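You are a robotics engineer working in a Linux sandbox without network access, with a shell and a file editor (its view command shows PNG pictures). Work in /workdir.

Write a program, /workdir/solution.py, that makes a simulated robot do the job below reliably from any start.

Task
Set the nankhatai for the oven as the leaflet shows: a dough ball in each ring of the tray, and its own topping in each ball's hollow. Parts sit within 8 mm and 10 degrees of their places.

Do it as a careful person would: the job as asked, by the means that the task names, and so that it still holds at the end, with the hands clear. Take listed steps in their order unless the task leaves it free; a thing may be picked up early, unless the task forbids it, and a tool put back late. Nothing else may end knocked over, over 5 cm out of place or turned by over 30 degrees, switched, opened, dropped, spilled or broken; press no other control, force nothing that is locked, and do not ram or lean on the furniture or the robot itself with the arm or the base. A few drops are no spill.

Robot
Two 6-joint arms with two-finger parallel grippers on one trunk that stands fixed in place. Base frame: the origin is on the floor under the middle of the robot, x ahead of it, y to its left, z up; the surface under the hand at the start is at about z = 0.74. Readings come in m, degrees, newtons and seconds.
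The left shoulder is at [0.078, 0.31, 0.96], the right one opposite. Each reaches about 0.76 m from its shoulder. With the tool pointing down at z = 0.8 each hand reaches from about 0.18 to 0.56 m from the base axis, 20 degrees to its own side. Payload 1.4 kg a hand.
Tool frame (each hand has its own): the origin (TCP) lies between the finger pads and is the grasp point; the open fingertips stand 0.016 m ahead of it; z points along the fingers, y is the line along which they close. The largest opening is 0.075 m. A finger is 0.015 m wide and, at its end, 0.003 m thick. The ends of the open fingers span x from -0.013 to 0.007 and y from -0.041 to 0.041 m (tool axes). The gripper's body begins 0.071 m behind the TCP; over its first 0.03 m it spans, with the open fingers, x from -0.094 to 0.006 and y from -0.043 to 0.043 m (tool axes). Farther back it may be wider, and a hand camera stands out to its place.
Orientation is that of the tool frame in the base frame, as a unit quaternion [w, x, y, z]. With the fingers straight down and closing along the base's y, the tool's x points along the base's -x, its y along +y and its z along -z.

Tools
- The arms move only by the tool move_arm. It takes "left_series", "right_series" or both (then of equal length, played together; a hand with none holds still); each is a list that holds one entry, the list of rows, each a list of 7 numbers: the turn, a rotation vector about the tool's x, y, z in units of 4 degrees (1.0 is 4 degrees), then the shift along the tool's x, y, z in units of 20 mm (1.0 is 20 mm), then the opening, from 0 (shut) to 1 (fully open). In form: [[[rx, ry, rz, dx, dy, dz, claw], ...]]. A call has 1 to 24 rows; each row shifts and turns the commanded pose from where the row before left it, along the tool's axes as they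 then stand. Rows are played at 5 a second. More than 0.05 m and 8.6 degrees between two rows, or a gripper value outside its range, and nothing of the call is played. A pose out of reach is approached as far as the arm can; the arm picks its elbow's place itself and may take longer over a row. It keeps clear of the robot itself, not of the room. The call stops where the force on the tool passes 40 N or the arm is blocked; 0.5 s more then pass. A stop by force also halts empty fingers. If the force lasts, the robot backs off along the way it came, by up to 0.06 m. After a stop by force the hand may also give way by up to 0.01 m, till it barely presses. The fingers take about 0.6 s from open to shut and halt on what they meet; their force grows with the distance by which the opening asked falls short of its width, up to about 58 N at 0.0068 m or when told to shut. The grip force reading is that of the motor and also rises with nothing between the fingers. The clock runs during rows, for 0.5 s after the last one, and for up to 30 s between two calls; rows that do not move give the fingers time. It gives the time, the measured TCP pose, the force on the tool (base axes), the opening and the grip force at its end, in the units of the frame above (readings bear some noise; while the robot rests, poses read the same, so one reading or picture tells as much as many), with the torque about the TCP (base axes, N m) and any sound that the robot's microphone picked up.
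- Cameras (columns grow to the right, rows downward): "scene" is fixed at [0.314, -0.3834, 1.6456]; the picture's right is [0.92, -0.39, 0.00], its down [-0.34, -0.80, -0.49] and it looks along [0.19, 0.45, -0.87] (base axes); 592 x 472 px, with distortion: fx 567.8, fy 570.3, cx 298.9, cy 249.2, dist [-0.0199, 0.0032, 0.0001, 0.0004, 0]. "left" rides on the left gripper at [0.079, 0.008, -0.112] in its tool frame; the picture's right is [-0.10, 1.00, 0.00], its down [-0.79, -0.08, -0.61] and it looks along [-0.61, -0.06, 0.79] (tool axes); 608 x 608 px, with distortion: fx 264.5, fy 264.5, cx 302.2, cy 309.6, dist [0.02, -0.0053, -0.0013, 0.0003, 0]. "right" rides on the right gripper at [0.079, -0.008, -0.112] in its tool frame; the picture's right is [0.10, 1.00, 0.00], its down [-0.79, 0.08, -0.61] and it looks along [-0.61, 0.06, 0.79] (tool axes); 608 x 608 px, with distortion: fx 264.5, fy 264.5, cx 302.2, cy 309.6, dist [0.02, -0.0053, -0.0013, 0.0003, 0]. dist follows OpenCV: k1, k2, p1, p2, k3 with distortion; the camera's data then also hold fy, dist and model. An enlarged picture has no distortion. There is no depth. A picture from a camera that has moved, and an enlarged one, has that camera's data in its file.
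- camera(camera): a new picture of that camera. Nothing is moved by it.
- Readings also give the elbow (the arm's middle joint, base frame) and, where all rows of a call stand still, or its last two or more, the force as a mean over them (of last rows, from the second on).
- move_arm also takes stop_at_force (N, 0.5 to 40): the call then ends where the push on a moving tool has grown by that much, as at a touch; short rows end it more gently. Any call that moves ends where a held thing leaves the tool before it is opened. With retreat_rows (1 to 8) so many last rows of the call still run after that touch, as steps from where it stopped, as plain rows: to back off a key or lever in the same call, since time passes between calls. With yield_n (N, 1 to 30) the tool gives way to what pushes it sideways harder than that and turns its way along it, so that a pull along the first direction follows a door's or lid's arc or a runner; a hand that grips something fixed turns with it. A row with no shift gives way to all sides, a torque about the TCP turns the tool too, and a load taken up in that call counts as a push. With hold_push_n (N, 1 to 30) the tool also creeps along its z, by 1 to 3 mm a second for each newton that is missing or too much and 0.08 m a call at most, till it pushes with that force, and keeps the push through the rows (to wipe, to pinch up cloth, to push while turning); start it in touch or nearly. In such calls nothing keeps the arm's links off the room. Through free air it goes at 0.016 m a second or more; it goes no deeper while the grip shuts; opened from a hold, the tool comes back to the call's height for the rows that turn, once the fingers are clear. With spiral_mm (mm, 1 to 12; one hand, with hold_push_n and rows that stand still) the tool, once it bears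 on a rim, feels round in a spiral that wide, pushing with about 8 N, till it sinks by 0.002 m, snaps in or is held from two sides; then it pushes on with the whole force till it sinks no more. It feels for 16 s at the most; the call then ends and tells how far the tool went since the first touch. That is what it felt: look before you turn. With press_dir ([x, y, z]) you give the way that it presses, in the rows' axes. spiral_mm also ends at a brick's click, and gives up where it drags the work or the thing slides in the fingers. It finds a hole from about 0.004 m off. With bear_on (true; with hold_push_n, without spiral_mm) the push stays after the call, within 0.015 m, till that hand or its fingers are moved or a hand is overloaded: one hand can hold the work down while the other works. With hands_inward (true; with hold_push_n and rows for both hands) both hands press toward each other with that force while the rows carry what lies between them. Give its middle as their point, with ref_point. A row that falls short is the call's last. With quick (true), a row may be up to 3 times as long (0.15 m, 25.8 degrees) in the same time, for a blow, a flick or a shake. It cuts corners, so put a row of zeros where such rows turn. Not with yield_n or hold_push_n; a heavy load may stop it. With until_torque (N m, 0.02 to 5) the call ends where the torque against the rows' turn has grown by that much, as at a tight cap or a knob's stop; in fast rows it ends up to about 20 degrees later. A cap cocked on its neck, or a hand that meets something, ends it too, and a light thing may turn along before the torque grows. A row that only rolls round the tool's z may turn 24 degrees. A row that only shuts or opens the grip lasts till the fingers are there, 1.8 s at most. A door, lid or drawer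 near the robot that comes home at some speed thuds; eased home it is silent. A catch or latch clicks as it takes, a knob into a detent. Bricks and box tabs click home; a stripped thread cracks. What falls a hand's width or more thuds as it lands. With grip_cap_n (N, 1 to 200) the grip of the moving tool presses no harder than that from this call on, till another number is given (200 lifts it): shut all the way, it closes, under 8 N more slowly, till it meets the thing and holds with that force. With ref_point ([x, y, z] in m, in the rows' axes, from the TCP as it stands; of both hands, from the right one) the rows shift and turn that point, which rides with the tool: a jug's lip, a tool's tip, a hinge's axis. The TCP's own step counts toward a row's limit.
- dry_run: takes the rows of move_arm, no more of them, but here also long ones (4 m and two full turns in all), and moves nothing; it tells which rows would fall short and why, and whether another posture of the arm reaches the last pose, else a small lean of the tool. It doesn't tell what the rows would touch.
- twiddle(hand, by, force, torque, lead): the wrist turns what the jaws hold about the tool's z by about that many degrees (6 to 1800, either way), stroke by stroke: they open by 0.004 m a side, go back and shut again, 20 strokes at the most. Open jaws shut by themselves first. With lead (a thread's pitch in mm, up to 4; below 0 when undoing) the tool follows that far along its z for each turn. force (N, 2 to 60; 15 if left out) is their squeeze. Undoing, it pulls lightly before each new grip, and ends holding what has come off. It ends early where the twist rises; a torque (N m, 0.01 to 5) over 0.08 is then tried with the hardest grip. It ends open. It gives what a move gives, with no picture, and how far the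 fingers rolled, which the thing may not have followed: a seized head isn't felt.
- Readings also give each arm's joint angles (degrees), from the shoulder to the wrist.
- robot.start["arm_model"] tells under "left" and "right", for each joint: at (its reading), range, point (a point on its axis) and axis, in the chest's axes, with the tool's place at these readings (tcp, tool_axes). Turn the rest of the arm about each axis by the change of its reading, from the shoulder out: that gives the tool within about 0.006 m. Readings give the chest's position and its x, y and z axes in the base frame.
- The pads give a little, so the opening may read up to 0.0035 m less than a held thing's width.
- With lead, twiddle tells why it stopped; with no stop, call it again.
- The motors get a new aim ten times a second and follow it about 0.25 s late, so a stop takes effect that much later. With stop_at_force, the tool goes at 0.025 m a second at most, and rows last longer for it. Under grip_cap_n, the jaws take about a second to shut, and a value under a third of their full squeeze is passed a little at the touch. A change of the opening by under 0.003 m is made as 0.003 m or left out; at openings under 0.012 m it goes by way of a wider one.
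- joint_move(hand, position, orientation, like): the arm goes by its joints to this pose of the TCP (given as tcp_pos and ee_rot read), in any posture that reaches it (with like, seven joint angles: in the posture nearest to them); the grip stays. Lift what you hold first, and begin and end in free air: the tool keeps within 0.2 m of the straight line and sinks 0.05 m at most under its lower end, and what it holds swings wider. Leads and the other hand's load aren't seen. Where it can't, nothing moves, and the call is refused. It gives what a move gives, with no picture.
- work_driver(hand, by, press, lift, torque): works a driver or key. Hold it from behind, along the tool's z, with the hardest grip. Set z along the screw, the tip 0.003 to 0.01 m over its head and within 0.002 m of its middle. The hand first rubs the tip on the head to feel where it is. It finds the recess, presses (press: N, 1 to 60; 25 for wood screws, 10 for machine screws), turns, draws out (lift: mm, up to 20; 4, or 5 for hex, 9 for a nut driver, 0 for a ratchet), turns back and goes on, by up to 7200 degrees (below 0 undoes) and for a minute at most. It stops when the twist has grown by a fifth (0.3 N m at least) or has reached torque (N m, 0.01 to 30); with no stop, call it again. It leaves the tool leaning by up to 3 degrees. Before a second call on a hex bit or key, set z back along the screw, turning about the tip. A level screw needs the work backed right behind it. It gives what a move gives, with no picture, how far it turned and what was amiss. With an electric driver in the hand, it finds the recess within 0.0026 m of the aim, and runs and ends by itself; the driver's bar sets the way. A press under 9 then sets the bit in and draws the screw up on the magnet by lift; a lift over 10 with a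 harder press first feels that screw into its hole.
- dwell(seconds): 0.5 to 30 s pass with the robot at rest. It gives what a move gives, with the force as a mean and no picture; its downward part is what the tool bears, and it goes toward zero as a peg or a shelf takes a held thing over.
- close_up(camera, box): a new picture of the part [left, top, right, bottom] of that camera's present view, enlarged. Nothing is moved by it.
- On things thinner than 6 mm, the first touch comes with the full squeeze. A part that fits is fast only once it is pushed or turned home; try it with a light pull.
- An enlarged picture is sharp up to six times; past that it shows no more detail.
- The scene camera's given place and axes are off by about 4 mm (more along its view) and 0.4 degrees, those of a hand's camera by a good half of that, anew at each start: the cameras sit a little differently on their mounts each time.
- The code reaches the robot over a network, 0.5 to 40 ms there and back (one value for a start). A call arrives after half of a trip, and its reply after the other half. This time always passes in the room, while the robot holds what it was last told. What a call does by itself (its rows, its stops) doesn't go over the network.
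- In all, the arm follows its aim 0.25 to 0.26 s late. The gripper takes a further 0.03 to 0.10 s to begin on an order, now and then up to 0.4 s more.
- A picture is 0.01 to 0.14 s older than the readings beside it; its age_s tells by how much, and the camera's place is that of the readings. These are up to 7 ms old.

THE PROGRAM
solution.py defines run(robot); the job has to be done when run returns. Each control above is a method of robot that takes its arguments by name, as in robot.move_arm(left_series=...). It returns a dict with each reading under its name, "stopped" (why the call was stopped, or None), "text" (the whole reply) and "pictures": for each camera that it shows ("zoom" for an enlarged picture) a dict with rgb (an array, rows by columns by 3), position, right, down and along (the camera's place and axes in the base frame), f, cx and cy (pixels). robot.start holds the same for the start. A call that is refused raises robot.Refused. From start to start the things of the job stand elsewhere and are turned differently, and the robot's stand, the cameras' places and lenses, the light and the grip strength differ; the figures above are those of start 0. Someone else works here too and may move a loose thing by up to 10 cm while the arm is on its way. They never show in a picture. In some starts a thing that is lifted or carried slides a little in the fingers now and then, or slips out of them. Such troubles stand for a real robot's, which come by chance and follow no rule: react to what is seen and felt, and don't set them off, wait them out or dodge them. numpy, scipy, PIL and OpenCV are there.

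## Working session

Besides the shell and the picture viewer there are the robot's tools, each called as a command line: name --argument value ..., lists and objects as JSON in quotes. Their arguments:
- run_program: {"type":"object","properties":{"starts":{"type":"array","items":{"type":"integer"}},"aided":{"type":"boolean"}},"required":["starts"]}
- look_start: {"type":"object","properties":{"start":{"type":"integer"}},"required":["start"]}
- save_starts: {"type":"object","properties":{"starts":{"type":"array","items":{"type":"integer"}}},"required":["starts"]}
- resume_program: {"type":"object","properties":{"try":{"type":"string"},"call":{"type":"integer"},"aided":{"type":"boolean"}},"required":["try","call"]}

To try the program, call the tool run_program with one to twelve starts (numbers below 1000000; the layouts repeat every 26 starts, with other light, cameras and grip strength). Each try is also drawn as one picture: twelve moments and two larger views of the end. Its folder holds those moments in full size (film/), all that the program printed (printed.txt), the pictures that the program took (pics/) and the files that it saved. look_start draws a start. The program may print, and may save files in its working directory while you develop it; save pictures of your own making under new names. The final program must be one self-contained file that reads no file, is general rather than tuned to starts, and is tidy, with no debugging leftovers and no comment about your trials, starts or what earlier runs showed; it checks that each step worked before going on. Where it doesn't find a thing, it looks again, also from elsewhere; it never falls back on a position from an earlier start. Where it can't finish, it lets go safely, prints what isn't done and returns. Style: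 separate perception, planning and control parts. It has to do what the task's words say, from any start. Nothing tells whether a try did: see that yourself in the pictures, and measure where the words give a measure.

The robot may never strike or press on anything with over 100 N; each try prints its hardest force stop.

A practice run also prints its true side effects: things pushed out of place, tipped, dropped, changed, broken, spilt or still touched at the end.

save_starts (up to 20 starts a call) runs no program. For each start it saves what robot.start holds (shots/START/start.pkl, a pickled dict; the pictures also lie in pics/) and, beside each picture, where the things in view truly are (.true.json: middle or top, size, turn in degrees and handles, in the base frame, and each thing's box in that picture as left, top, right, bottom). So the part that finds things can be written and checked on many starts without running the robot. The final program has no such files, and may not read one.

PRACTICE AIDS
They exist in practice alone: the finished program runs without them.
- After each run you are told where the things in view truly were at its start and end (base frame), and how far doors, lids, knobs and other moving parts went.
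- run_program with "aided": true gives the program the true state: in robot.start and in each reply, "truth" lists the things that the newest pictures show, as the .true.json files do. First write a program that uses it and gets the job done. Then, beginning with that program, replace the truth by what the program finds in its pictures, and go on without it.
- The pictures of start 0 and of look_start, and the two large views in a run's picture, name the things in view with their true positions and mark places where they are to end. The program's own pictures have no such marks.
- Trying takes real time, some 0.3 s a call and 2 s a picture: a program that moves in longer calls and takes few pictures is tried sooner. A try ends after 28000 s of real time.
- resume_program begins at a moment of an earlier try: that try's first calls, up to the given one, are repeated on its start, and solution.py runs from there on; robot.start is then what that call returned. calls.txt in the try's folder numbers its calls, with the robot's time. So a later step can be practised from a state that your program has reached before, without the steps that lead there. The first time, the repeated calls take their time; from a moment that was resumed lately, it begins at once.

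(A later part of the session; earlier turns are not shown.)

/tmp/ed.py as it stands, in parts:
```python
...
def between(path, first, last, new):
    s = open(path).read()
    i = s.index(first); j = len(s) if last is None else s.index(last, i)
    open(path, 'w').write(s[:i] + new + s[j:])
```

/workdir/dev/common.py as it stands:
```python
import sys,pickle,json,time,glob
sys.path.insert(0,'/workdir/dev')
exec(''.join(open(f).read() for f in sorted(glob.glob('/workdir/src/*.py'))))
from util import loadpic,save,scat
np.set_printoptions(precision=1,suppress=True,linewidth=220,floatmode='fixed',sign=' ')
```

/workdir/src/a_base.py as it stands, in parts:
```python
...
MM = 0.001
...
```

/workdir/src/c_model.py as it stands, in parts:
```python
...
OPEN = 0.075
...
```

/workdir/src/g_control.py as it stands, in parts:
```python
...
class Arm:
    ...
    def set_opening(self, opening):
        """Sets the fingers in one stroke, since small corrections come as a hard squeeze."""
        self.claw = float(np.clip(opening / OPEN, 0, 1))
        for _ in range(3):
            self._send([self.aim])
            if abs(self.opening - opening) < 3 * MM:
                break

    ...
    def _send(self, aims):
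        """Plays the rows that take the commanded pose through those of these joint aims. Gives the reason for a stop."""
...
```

```bash
cd /workdir/dev; cat t_surv.py; time python t_surv.py 023_start1 023_start3 023_start7 023_start18
```

```text
exec(open('common.py').read());exec(open('runlog.py').read())
ims=[]
for run in sys.argv[1:]:
    L=load_log(run);V=[log_view(L,e) for e in L['views'][:10]];W=World();tray=L['table'][0];W.arrange(tray,*map_table(V,tray));W.observe(*V)
    print(run,[np.round(b[1]*1000) for b in W.boards],len(W.parts),[f'{p.kind[:4]}{p.centre[:2]}{p.score:.2f}' for p in W.parts if p.score<0.9 and p.shape is not BALL]);print([v.eye for v in V])
    ims.append(cv2.resize(stitched(V,W),None,fx=0.66,fy=0.66,interpolation=cv2.INTER_AREA))
while len(ims)%2: ims.append(0*ims[0])
save('a',np.vstack([np.hstack(ims[k:k+2]) for k in range(0,len(ims),2)]))
save('b',np.vstack([np.hstack([cv2.resize(v.picture.rgb,(360,360),interpolation=cv2.INTER_AREA) for v in V[k:k+5]]) for k in (0,5)]).astype(np.uint8))
023_start1 [array([ 192.0,  192.0]), array([ 230.0,  228.0])] 21 ['almo[ 0.6 -0.4]0.85', 'almo[ 0.6 -0.4]0.82', 'cher[ 0.5 -0.3]0.80', 'cher[ 0.4 -0.2]0.80', 'cher[ 0.4 -0.2]0.80', 'cher[ 0.6 -0.4]0.78']
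[array([ 0.3,  0.4,  1.1]), array([ 0.5,  0.5,  1.0]), array([ 0.5,  0.2,  1.1]), array([ 0.4,  0.4,  1.1]), array([ 0.4,  0.1,  1.1]), array([ 0.5,  0.2,  1.0]), array([ 0.5, -0.1,  1.1]), array([ 0.4, -0.1,  1.1]), array([ 0.3, -0.2,  1.0]), array([ 0.5, -0.2,  1.1])]
023_start3 [array([ 191.0,  192.0]), array([ 218.0,  230.0])] 26 ['pist[ 0.5 -0.2]0.90', 'cher[ 0.6 -0.3]0.86', 'cher[ 0.5 -0.1]0.85', 'cher[ 0.4 -0.2]0.81', 'cher[ 0.4 -0.3]0.81', 'cher[ 0.6 -0.3]0.79', 'almo[ 0.6 -0.0]0.76', 'cher[ 0.6 -0.3]0.76', 'almo[ 0.6 -0.3]0.76', 'almo[ 0.7 -0.3]0.73', 'almo[ 0.6 -0.3]0.67', 'almo[ 0.6 -0.3]0.60']
[array([ 0.3,  0.4,  1.1]), array([ 0.5,  0.5,  1.0]), array([ 0.5,  0.3,  1.1]), array([ 0.4,  0.3,  1.1]), array([ 0.3,  0.1,  1.0]), array([ 0.5,  0.2,  1.0]), array([ 0.5,  0.2,  1.0]), array([ 0.4, -0.1,  1.1]), array([ 0.3, -0.2,  1.0]), array([ 0.5, -0.2,  1.1])]
023_start7 [array([ 192.0,  193.0]), array([ 229.0,  229.0])] 19 ['cher[ 0.7 -0.2]0.87', 'cher[ 0.5 -0.3]0.83', 'cher[ 0.5 -0.1]0.83', 'almo[ 0.6 -0.4]0.79']
[array([ 0.3,  0.5,  1.1]), array([ 0.4,  0.5,  1.0]), array([ 0.4,  0.3,  1.1]), array([ 0.4,  0.4,  1.1]), array([ 0.3,  0.2,  1.1]), array([ 0.5,  0.2,  1.0]), array([ 0.5, -0.1,  1.1]), array([ 0.4, -0.1,  1.1]), array([ 0.4, -0.2,  1.0]), array([ 0.4, -0.3,  1.0])]
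023_start18 [array([ 191.0,  192.0]), array([ 227.0,  229.0])] 27 ['cher[ 0.6 -0.4]0.88', 'cher[ 0.6 -0.3]0.88', 'cher[ 0.6 -0.3]0.84', 'cher[ 0.6 -0.4]0.83', 'cher[ 0.4 -0.3]0.82', 'cher[ 0.5 -0.2]0.79', 'almo[ 0.7 -0.3]0.79', 'almo[ 0.6 -0.4]0.76', 'almo[ 0.6 -0.3]0.74', 'almo[ 0.6 -0.4]0.65', 'almo[ 0.6 -0.4]0.64']
[array([ 0.3,  0.5,  1.1]), array([ 0.5,  0.5,  1.0]), array([ 0.5,  0.2,  1.1]), array([ 0.4,  0.4,  1.1]), array([ 0.4,  0.1,  1.1]), array([ 0.5,  0.2,  1.0]), array([ 0.5, -0.1,  1.1]), array([ 0.4, -0.1,  1.1]), array([ 0.4, -0.2,  1.0]), array([ 0.5, -0.2,  1.1])]
real	1m4.216s
user	1m2.797s
sys	0m2.056s
```

View /workdir/viz/a.png

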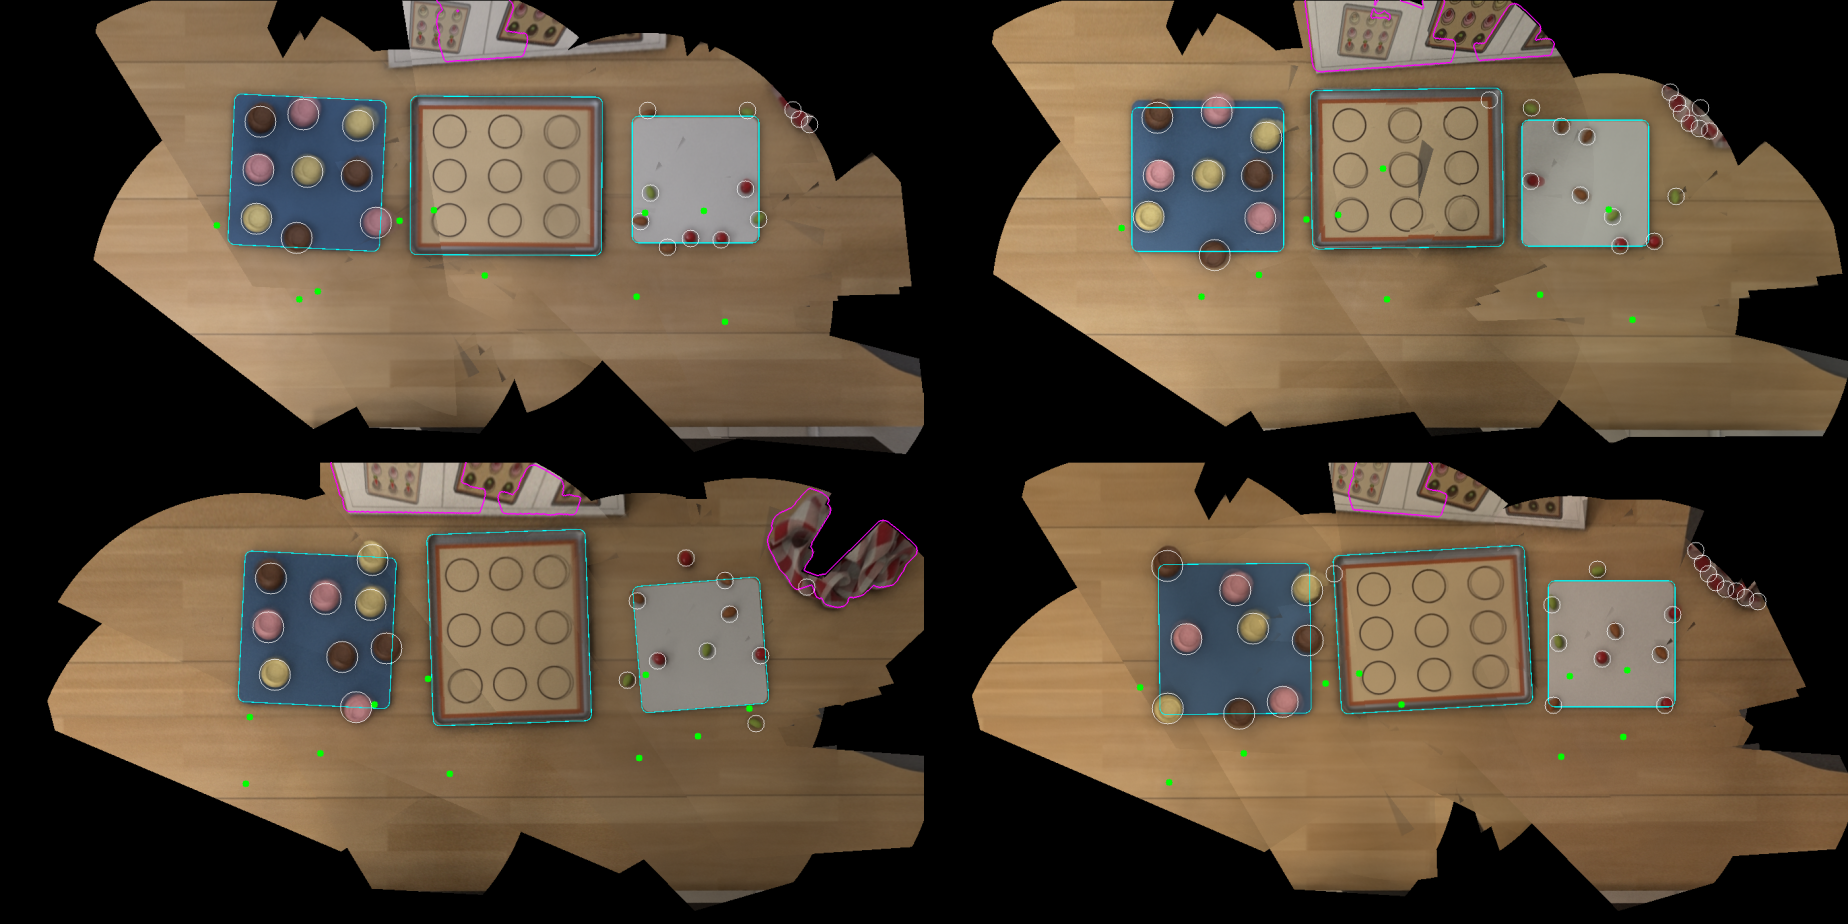

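```bash
cd /workdir; rm -rf src_bak_024; cp -r src src_bak_024; cat /tmp/ed.py; cat > /tmp/e1.py <<'E'
exec(open('/tmp/ed.py').read())
# ---- gripper
between('src/g_control.py','    def set_opening(self, opening):','        for _ in range(3):\n            self._send([self.aim])','''    def set_opening(self, opening):
        """Sets the fingers in one stroke. They go by whole millimetres and make up for any rest with a hard squeeze,
        so they are asked for what they will read when they bear lightly on something."""
        steps = round((opening - self.opening) / MM)
        self.claw = float(np.clip((self.opening + (steps + 0.25) * MM) / OPEN, 0, 1))
''')
E
python /tmp/e1.py; sed -n 45,62p src/g_control.py
```

```text
def sub(path, old, new, count=1):
    s = open(path).read()
    assert s.count(old) >= 1, (path, old[:60])
    open(path, 'w').write(s.replace(old, new) if count == 0 else s.replace(old, new, count))
def between(path, first, last, new):
    s = open(path).read()
    i = s.index(first); j = len(s) if last is None else s.index(last, i)
    open(path, 'w').write(s[:i] + new + s[j:])
        """The outline of a part that shows near this place in an enlarged picture, or None."""
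        self._lens.pose = self.camera_pose
        pixels = self._lens.project(centre + (SHAPES[kind].radius + 10 * MM) * np.vstack([np.eye(3), -np.eye(3)]))
        middle, size = self._lens.project(centre), self._lens.rgb.shape[0]
        half = np.clip(abs(pixels - middle).max(), size / 12, size / 2)
        middle = np.clip(middle, half, size - half)
        reply = self.robot.close_up(camera=self.side, box=[int(edge) for edge in np.r_[middle - half, middle + half]])
        return trace_outline(Picture(reply["pictures"]["zoom"], self.camera_pose, self.cast), kind, centre)

    def set_opening(self, opening):
        """Sets the fingers in one stroke. They go by whole millimetres and make up for any rest with a hard squeeze,
        so they are asked for what they will read when they bear lightly on something."""
        steps = round((opening - self.opening) / MM)
        self.claw = float(np.clip((self.opening + (steps + 0.25) * MM) / OPEN, 0, 1))
        for _ in range(3):
            self._send([self.aim])
            if abs(self.opening - opening) < 3 * MM:
                break
```

```bash
cd /workdir; ls src dev; wc -l src/*.py; cat build.sh; cat src/a_base.py src/b_shapes.py src/c_model.py
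```

```text
dev:
ak.py
brief.sh
cal1.pkl
cal10.pkl
cal2.pkl
calb1.pkl
calb18.pkl
col1.py
col2.py
common.py
data.py
exp1.py
exp10.py
exp11.py
exp2.py
exp3.py
exp4.py
exp5.py
exp6.py
exp7.py
exp8.py
exp9.py
exp_grip.py
fine.py
fit1.py
fit2.py
fit3.py
fit4.py
fit5.py
fit6.py
fitshape.py
fric.py
kin.py
lin.pkl
look3.py
outl.py
pnp.py
reach.py
runlog.py
show.sh
t5.py
t5b.py
t5c.py
t_body.py
t_cher.py
t_fit.py
t_grip.py
t_grips.py
t_grips2.py
t_grips3.py
t_grips4.py
t_grips5.py
t_grips6.py
t_hold.py
t_hold2.py
t_moves.py
t_outl.py
t_over.py
t_plan.py
t_rings.py
t_sight.py
t_spot.py
t_spot2.py
t_steps.py
t_surv.py
t_tmp.py
t_trayv.py
t_truth.py
terrain_old.txt
tips.py
tips2.py
tr_all.py
trace.py
traced.pkl
traygeo.py
util.py
v1.py
v2.py
v3.py
v4.py
v5.py
v6.py

src:
a_base.py
b_shapes.py
c_model.py
d_percept.py
d_percept2.py
d_percept3.py
e_world.py
f_plan.py
f_plan2.py
g_control.py
h_job.py
   120 src/a_base.py
    70 src/b_shapes.py
   121 src/c_model.py
   180 src/d_percept.py
   253 src/d_percept2.py
   136 src/d_percept3.py
   173 src/e_world.py
   137 src/f_plan.py
   261 src/f_plan2.py
   160 src/g_control.py
   407 src/h_job.py
  2018 total
#!/bin/bash
# usage: build.sh [extra files appended]
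cd /workdir; cat src/*.py "$@" > solution.py; python -m py_compile solution.py && wc -l solution.py
"""Sets nankhatai for the oven: a dough ball in each ring of the tray, then a topping in each hollow.

Parts, in order: geometry and known shapes, arm model, perception, planning, control, the job.
Lengths are in metres and angles in radians; poses are 4 x 4 matrices in the base frame.
"""
from collections import Counter
from dataclasses import dataclass, replace
from functools import cache

import cv2
import numpy as np
from scipy.linalg import block_diag
from scipy.optimize import least_squares
from scipy.spatial import cKDTree
from scipy.spatial.transform import Rotation

MM = 0.001
DEG = np.pi / 180
UP = np.array([0.0, 0.0, 1.0])


# ======================================================================================
# Geometry
# ======================================================================================

def turn(axis, angle):
    """Rotation matrices about one coordinate axis."""
    i, j = [(1, 2), (2, 0), (0, 1)][axis]
    matrix = np.zeros(np.shape(angle) + (3, 3))
    matrix[..., axis, axis] = 1
    matrix[..., i, i] = matrix[..., j, j] = np.cos(angle)
    matrix[..., j, i] = np.sin(angle)
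    matrix[..., i, j] = -np.sin(angle)
    return matrix


def spin(vector):
    """Rotation matrices of rotation vectors."""
    vector = np.array(vector, float)
    return Rotation.from_rotvec(vector.reshape(-1, 3)).as_matrix().reshape(vector.shape + (3,))


def rotation_between(start, end):
    """Rotation vectors (base axes) that turn the poses `start` into the poses `end`."""
    relative = end[..., :3, :3] @ np.swapaxes(start[..., :3, :3], -1, -2)
    return Rotation.from_matrix(relative.reshape(-1, 3, 3)).as_rotvec().reshape(relative.shape[:-1])


def frame(rotation=np.eye(3), position=(0.0, 0.0, 0.0)):
    pose = np.zeros(np.broadcast_shapes(np.shape(rotation)[:-2], np.shape(position)[:-1]) + (4, 4))
    pose[..., :3, :3], pose[..., :3, 3], pose[..., 3, 3] = rotation, position, 1
    return pose


def inverse(pose):
    back = np.swapaxes(pose[..., :3, :3], -1, -2)
    return frame(back, -(back @ pose[..., :3, 3:])[..., 0])


def apply(pose, points):
    """Points of a pose's frame in the outer frame: many points for each pose, or one point."""
    points = np.asarray(points, float)
    if points.ndim == 1:
        return pose[..., :3, :3] @ points + pose[..., :3, 3]
    offset = pose[:3, 3] if pose.ndim == 2 else pose[..., None, :3, 3]
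    return points @ np.swapaxes(pose[..., :3, :3], -1, -2) + offset


def shifted(pose, offset):
    return frame(pose[..., :3, :3], pose[..., :3, 3] + offset)


def nudged(pose, change):
    """The pose shifted by change[:3] and turned about its own origin by change[3:], in base axes."""
    return frame(spin(change[3:]) @ pose[:3, :3], pose[:3, 3] + change[:3])


def difference(start, end):
    """The six numbers by which `nudged` takes `start` to `end`."""
    return np.concatenate([end[..., :3, 3] - start[..., :3, 3], rotation_between(start, end)], -1)


def length(vectors):
    return np.linalg.norm(vectors, axis=-1)


def unit(vectors):
    return vectors / np.maximum(length(vectors), 1e-12)[..., None]


def heading(angle):
    return np.stack([np.cos(angle), np.sin(angle), np.zeros_like(angle)], -1)


def bearing(vector):
    return np.arctan2(vector[..., 1], vector[..., 0])


def wrap(angle, period=2 * np.pi):
    return (angle + period / 2) % period - period / 2


def tilt(pose):
    return np.arccos(np.clip(pose[..., 2, 2], -1, 1))


def at_height(eye, point, z):
    """Where the ray from an eye through a point is at this height."""
    return eye + (point - eye) * (z - eye[2]) / (point[2] - eye[2])


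def combinations(*values):
    """Every combination of the given values, as one flat array for each argument."""
    return [grid.ravel() for grid in np.meshgrid(*values, indexing="ij")]


def hand_rotation(yaw, pitch, roll=0.0):
    """Fingers down, leaning toward the heading `yaw` by `pitch`; `roll` slopes the closing line."""
    return turn(2, yaw) @ turn(0, roll) @ turn(1, -np.asarray(pitch)) @ np.diag([-1.0, 1.0, -1.0])



# ======================================================================================
# Known shapes, and what the leaflet asks for
# ======================================================================================

TABLE_Z, LINER_Z, BOARD_Z, RIM_Z, CLUTTER_Z = 0.740, 0.744, 0.748, 0.753, 0.785
TRAY_SIZE, LINER_SIZE = np.array([0.29, 0.24]), np.array([0.2644, 0.2152])
RING_RADIUS = 0.0249
# Ring centres in the tray's frame, far row first; x runs along the rows, to the right.
RINGS = np.array([[0.08505 * column, 0.06805 * row, 0.0] for row in (1, 0, -1) for column in (-1, 0, 1)])
# The leaflet's steps: what goes into which row. Nuts lie along the row, narrow end to the right.
ROWS = {"cardamom": 0, "rose": 1, "cocoa": 2, "almond": 0, "cherry": 1, "pistachio": 2}
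MOST_SHIFT, MOST_TURN = 8 * MM, 10 * DEG


@dataclass(eq=False)
class Shape:
    """A part as a stack of level rings round its middle, right way up; x points to a nut's narrow end."""

    rings: np.ndarray           # ring, corner, coordinate
    is_round: bool
    grip_axes: list             # lines along which it can be pinched, each with the angle it may be off by
    squeeze: float              # by how much the fingers fall short of its width to hold it without a dent
    softness: float = 1e-4      # by what share a grip may change its width

    def __post_init__(self):
        self.corners = self.rings.reshape(-1, 3)
        self.radius = length(self.corners).max()
        self.height = np.ptp(self.corners[:, 2])
        levels, areas = self.rings.mean(1), self.rings[..., :2].var(1).sum(1)
        self.centre_of_mass = np.average(levels, 0, areas * np.convolve(np.diff(levels[:, 2]), [1, 1]))
        closed = np.concatenate([self.rings[:1] * [0, 0, 1], self.rings, self.rings[-1:] * [0, 0, 1]])
        closed = np.concatenate([closed, closed[:, :1]], 1)
        self.skin = cv2.resize(closed, (20 * int(self.radius / MM), 24 * len(closed))).reshape(-1, 3)
        self.dots = np.vstack([self.corners, self.skin[::len(self.skin) // 200 | 1]])


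def turned_rings(profile, corners):
    spokes = heading(np.linspace(0, 2 * np.pi, corners, endpoint=False))
    return MM * np.array([radius * spokes + z * UP for radius, z in profile])


def nut_rings(size, taper):
    x, y, _ = heading(np.linspace(0, 2 * np.pi, 20, endpoint=False)).T
    y = y * (1 - taper * x)
    levels = [(0.54, -1), (0.868, -0.69), (1, -0.19), (0.932, 0.4), (0.652, 0.836), (0.24, 1)]
    return MM * np.array(size) / 2 * [np.column_stack([s * x, s * y / y.max(), z + 0 * x]) for s, z in levels]


ALL_ROUND = [(axis, 4 * DEG) for axis in heading(np.linspace(0, np.pi, 24, endpoint=False))]
NUT_AXES = [(np.eye(3)[0], 8 * DEG), (np.eye(3)[1], 8 * DEG), (np.eye(3)[2], 8 * DEG)]
BALL = Shape(turned_rings([(17, -8.5), (19.7, -6.7), (20.7, -2.65), (20.3, 2.35), (18.5, 6.4), (15.9, 8.5),
                           (12.5, 5.5)], 48), True, ALL_ROUND, 2.9 * MM, 0.035)
HOLLOW_FLOOR = 5.5 * MM * UP
CHERRY = Shape(turned_rings([(6.9, -7), (9, -3.95), (9, 1.05), (6.35, 5.55), (2.25, 7)], 24),
               True, ALL_ROUND + 4 * [(UP, 4 * DEG)], 1.0 * MM)
# The cherry's two sharp edges: radius, height, and how steeply the faces on either side of it look up.
CHERRY_CREASES = [(6.9 * MM, -7 * MM, -90 * DEG, -35 * DEG), (6.35 * MM, 5.55 * MM, 30 * DEG, 71 * DEG)]
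SHAPES = {"cardamom": BALL, "rose": BALL, "cocoa": BALL, "cherry": CHERRY,
          "almond": Shape(nut_rings((23.4, 13.85, 8.9), 0.28), False, NUT_AXES, 1.5 * MM),
          "pistachio": Shape(nut_rings((20.2, 11.45, 10.0), 0.105), False, NUT_AXES, 1.5 * MM)}

# Each material's colours, as a stretch of (log red/green, log green/blue) counted from the liner's.
TINTS = {"liner": [(-0.01, -0.02), (0.03, 0.04)], "wood": [(0.04, -0.02), (0.15, 0.18)],
         "grey": [(-0.14, -0.27), (-0.04, -0.11)], "blue": [(-0.47, -0.55), (-0.32, -0.47)],
         "cardamom": [(-0.10, 0.05), (0.03, 0.30)], "rose": [(0.17, -0.30), (0.36, -0.29)],
         "cocoa": [(0.13, -0.11), (0.30, 0.12)], "almond": [(0.29, 0.12), (0.39, 0.40)],
         "cherry": [(0.60, -0.20), (1.60, -0.33)], "pistachio": [(-0.17, 0.36), (-0.27, 0.75)]}
BROWNS = {"almond", "cocoa"}    # their colours overlap, so size tells them apart

# ======================================================================================
# Arm model
# ======================================================================================

JOINT_LIMITS = DEG * np.array([[-148, -88, 2, -88, 2, -118], [173, 118, 150, 88, 178, 118]])
SHOULDER_OFFSET, UPPER_ARM, FOREARM, FOREARM_OFFSET, WRIST_LINK = 0.02, 0.264, 0.245, 0.06, 0.0741
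WRIST_TO_TOOL = np.array([0.044, 0.0, 0.1663])
LEAST_ELBOW = 33 * DEG      # with a straighter elbow the hand is no longer where it is read
GEAR_PLAY = 0.16 * DEG
OPEN = 0.075
FINGERTIP = np.array([0.0, 0.0, 0.016])
NO_LOAD = np.zeros((0, 3))      # a load is given by points of it in the tool's frame
CAMERA_MOUNTS = {"left": frame(spin([-0.4963, -0.5472, 1.6009]), [0.0798, 0.0078, -0.1131]),
                 "right": frame(spin([-0.5336, -0.4834, 1.4151]), [0.0793, -0.0076, -0.1114])}

# What the readings may be wrong by, as (expected, spread): joint zeros, sag per N m, gear play,
# slack that gravity takes up, the camera's mount and the arm's foot.
ARM_ERRORS = {
    "zero": (np.zeros(6), DEG * np.array([1.5, 2, 2, 3, 2, 3])),
    "sag": (DEG * np.array([0, 0.04, 0.02, 0.24, 0.22, 0]), DEG * np.array([0, 0.03, 0.05, 0.15, 0.2, 0])),
    "play": (DEG * np.array([-0.15, -0.05, 0, -0.01, -0.04, -0.03]), DEG * np.full(6, 0.04)),
    "slack": (DEG * np.array([0, 0, 0, 0.11, 0.11, 0]), DEG * np.array([0, 0, 0, 0.05, 0.05, 0])),
    "mount": (np.zeros(6), np.r_[[4 * MM] * 3, [0.3 * DEG] * 3]),
    "foot": (np.zeros(6), np.r_[[15 * MM] * 3, [1.5 * DEG] * 3]),
}


class ArmModel:
    """Kinematics of one arm, with the errors of its readings as far as they have been measured."""

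    def __init__(self, side):
        self.side = side
        self.sign = -1 if side == "left" else 1
        self.foot = np.array([0.06, -0.3 * self.sign, 0.96])
        self.nominal_mount = CAMERA_MOUNTS[side]
        self.sightings = []
        self._set_errors(np.zeros(6 * len(ARM_ERRORS)))

    def forward(self, joints):
        """The tool's pose of an arm without errors."""
        swing, upper = self.sign * joints[..., 0], joints[..., 1]
        fore = upper + joints[..., 2]
        wrist = fore + joints[..., 3]
        out = (SHOULDER_OFFSET + UPPER_ARM * np.sin(upper) + FOREARM * np.sin(fore)
               - FOREARM_OFFSET * np.cos(fore) + WRIST_LINK * np.sin(wrist))
        up = (UPPER_ARM * np.cos(upper) + FOREARM * np.cos(fore) + FOREARM_OFFSET * np.sin(fore)
              + WRIST_LINK * np.cos(wrist))
        rotation = (turn(2, swing) @ turn(1, wrist) @ turn(0, self.sign * (joints[..., 4] - np.pi / 2))
                    @ turn(2, self.sign * joints[..., 5]))
        centre = self.foot + np.stack([out * np.cos(swing), out * np.sin(swing), up], -1)
        return frame(rotation, centre + rotation @ WRIST_TO_TOOL)

    def backward(self, pose, least_elbow=0.0):
        """Joints of an arm without errors; for a pose that is too far, those that come nearest."""
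        centre = apply(pose, -WRIST_TO_TOOL) - self.foot
        swing = bearing(centre)
        local = turn(2, -swing) @ pose[..., :3, :3]
        wrist = np.arctan2(local[..., 0, 2], local[..., 2, 2]) % (2 * np.pi)
        out = length(centre[..., :2]) - SHOULDER_OFFSET - WRIST_LINK * np.sin(wrist)
        up = centre[..., 2] - WRIST_LINK * np.cos(wrist)
        link, crook = np.hypot(FOREARM, FOREARM_OFFSET), np.arctan2(FOREARM_OFFSET, FOREARM)
        bend = np.arccos(np.clip((out ** 2 + up ** 2 - UPPER_ARM ** 2 - link ** 2) / (2 * UPPER_ARM * link), -1, 1))
        bend = np.maximum(bend, least_elbow - crook)
        upper = np.arctan2(out, up) - np.arctan2(link * np.sin(bend), UPPER_ARM + link * np.cos(bend))
        return np.stack([self.sign * swing, upper, bend + crook, wrist - upper - bend - crook,
                         np.pi / 2 - self.sign * np.arcsin(np.clip(local[..., 1, 2], -1, 1)),
                         self.sign * np.arctan2(local[..., 1, 0], local[..., 1, 1])], -1)

    def tool_pose(self, joints, play):
        """Where the fingers really are when these joints are read."""
        return self._base @ self.forward(joints + self._joint_errors(joints, play))

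    def camera_pose(self, joints, play):
        return self.tool_pose(joints, play) @ self.mount

    def joints_for(self, pose, play=0.0):
        """The joint readings at which the fingers really have this pose."""
        real = self.backward(inverse(self._base) @ pose, 22 * DEG)
        joints = real - self._joint_errors(real, play)
        return real - self._joint_errors(joints, play)

    def reach_margin(self, pose):
        """By what angle the arm stays inside its ranges at this pose; negative if it cannot get there."""
        real, read = self.backward(pose), self.joints_for(pose)
        ranges = np.minimum(np.minimum(real, read) - JOINT_LIMITS[0], JOINT_LIMITS[1] - np.maximum(real, read))
        return np.minimum(ranges.min(-1) - 3 * DEG,
                          np.minimum(real[..., 2] - LEAST_ELBOW, read[..., 2] - LEAST_ELBOW + 7 * DEG))

    def learn(self, joints, play, camera, covariance):
        """Refits the errors to one more sighting: a camera pose that was measured at these joints."""
        covariance = covariance + np.diag(np.r_[[0.25 * MM] * 3, [0.04 * DEG] * 3] ** 2)
        self.sightings.append((joints, play, camera, np.linalg.inv(np.linalg.cholesky(covariance))))
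        joints, play, cameras, weights = map(np.array, zip(*self.sightings))

        def misfit(errors):
            self._set_errors(errors)
            off = (weights @ difference(self.camera_pose(joints, play), cameras)[..., None])[..., 0]
            size = np.maximum((off ** 2).sum(1, keepdims=True) / 30, 1e-9)
            return np.r_[(off * np.sqrt(np.log1p(size) / size if len(off) > 6 else 1)).ravel(), errors]

        self._set_errors(least_squares(misfit, self._errors, max_nfev=30).x)

    def _set_errors(self, errors):
        self._errors = errors
        self._error = {name: expected + spread * values
                       for (name, (expected, spread)), values in zip(ARM_ERRORS.items(), errors.reshape(-1, 6))}
        at_foot = frame(position=self.foot)
        self._base = nudged(at_foot, self._error["foot"]) @ inverse(at_foot)
        self.mount = nudged(self.nominal_mount, self._error["mount"])

    def _joint_errors(self, joints, play):
        upper, fore, wrist = np.moveaxis(np.cumsum(joints[..., 1:4], -1), -1, 0)
        torque = np.zeros_like(joints)
        torque[..., 4] = -0.65 * np.cos(joints[..., 4]) * np.cos(wrist)
        torque[..., 3] = (1.06 + 0.65 * np.sin(joints[..., 4])) * np.sin(wrist)
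        torque[..., 2] = torque[..., 3] + 20.1 * (FOREARM * np.sin(fore) - FOREARM_OFFSET * np.cos(fore))
        torque[..., 1] = torque[..., 2] + 31.9 * UPPER_ARM * np.sin(upper)
        error = self._error
        return error["zero"] + error["sag"] * torque + error["play"] * play + error["slack"] * np.tanh(torque / 0.06)
```

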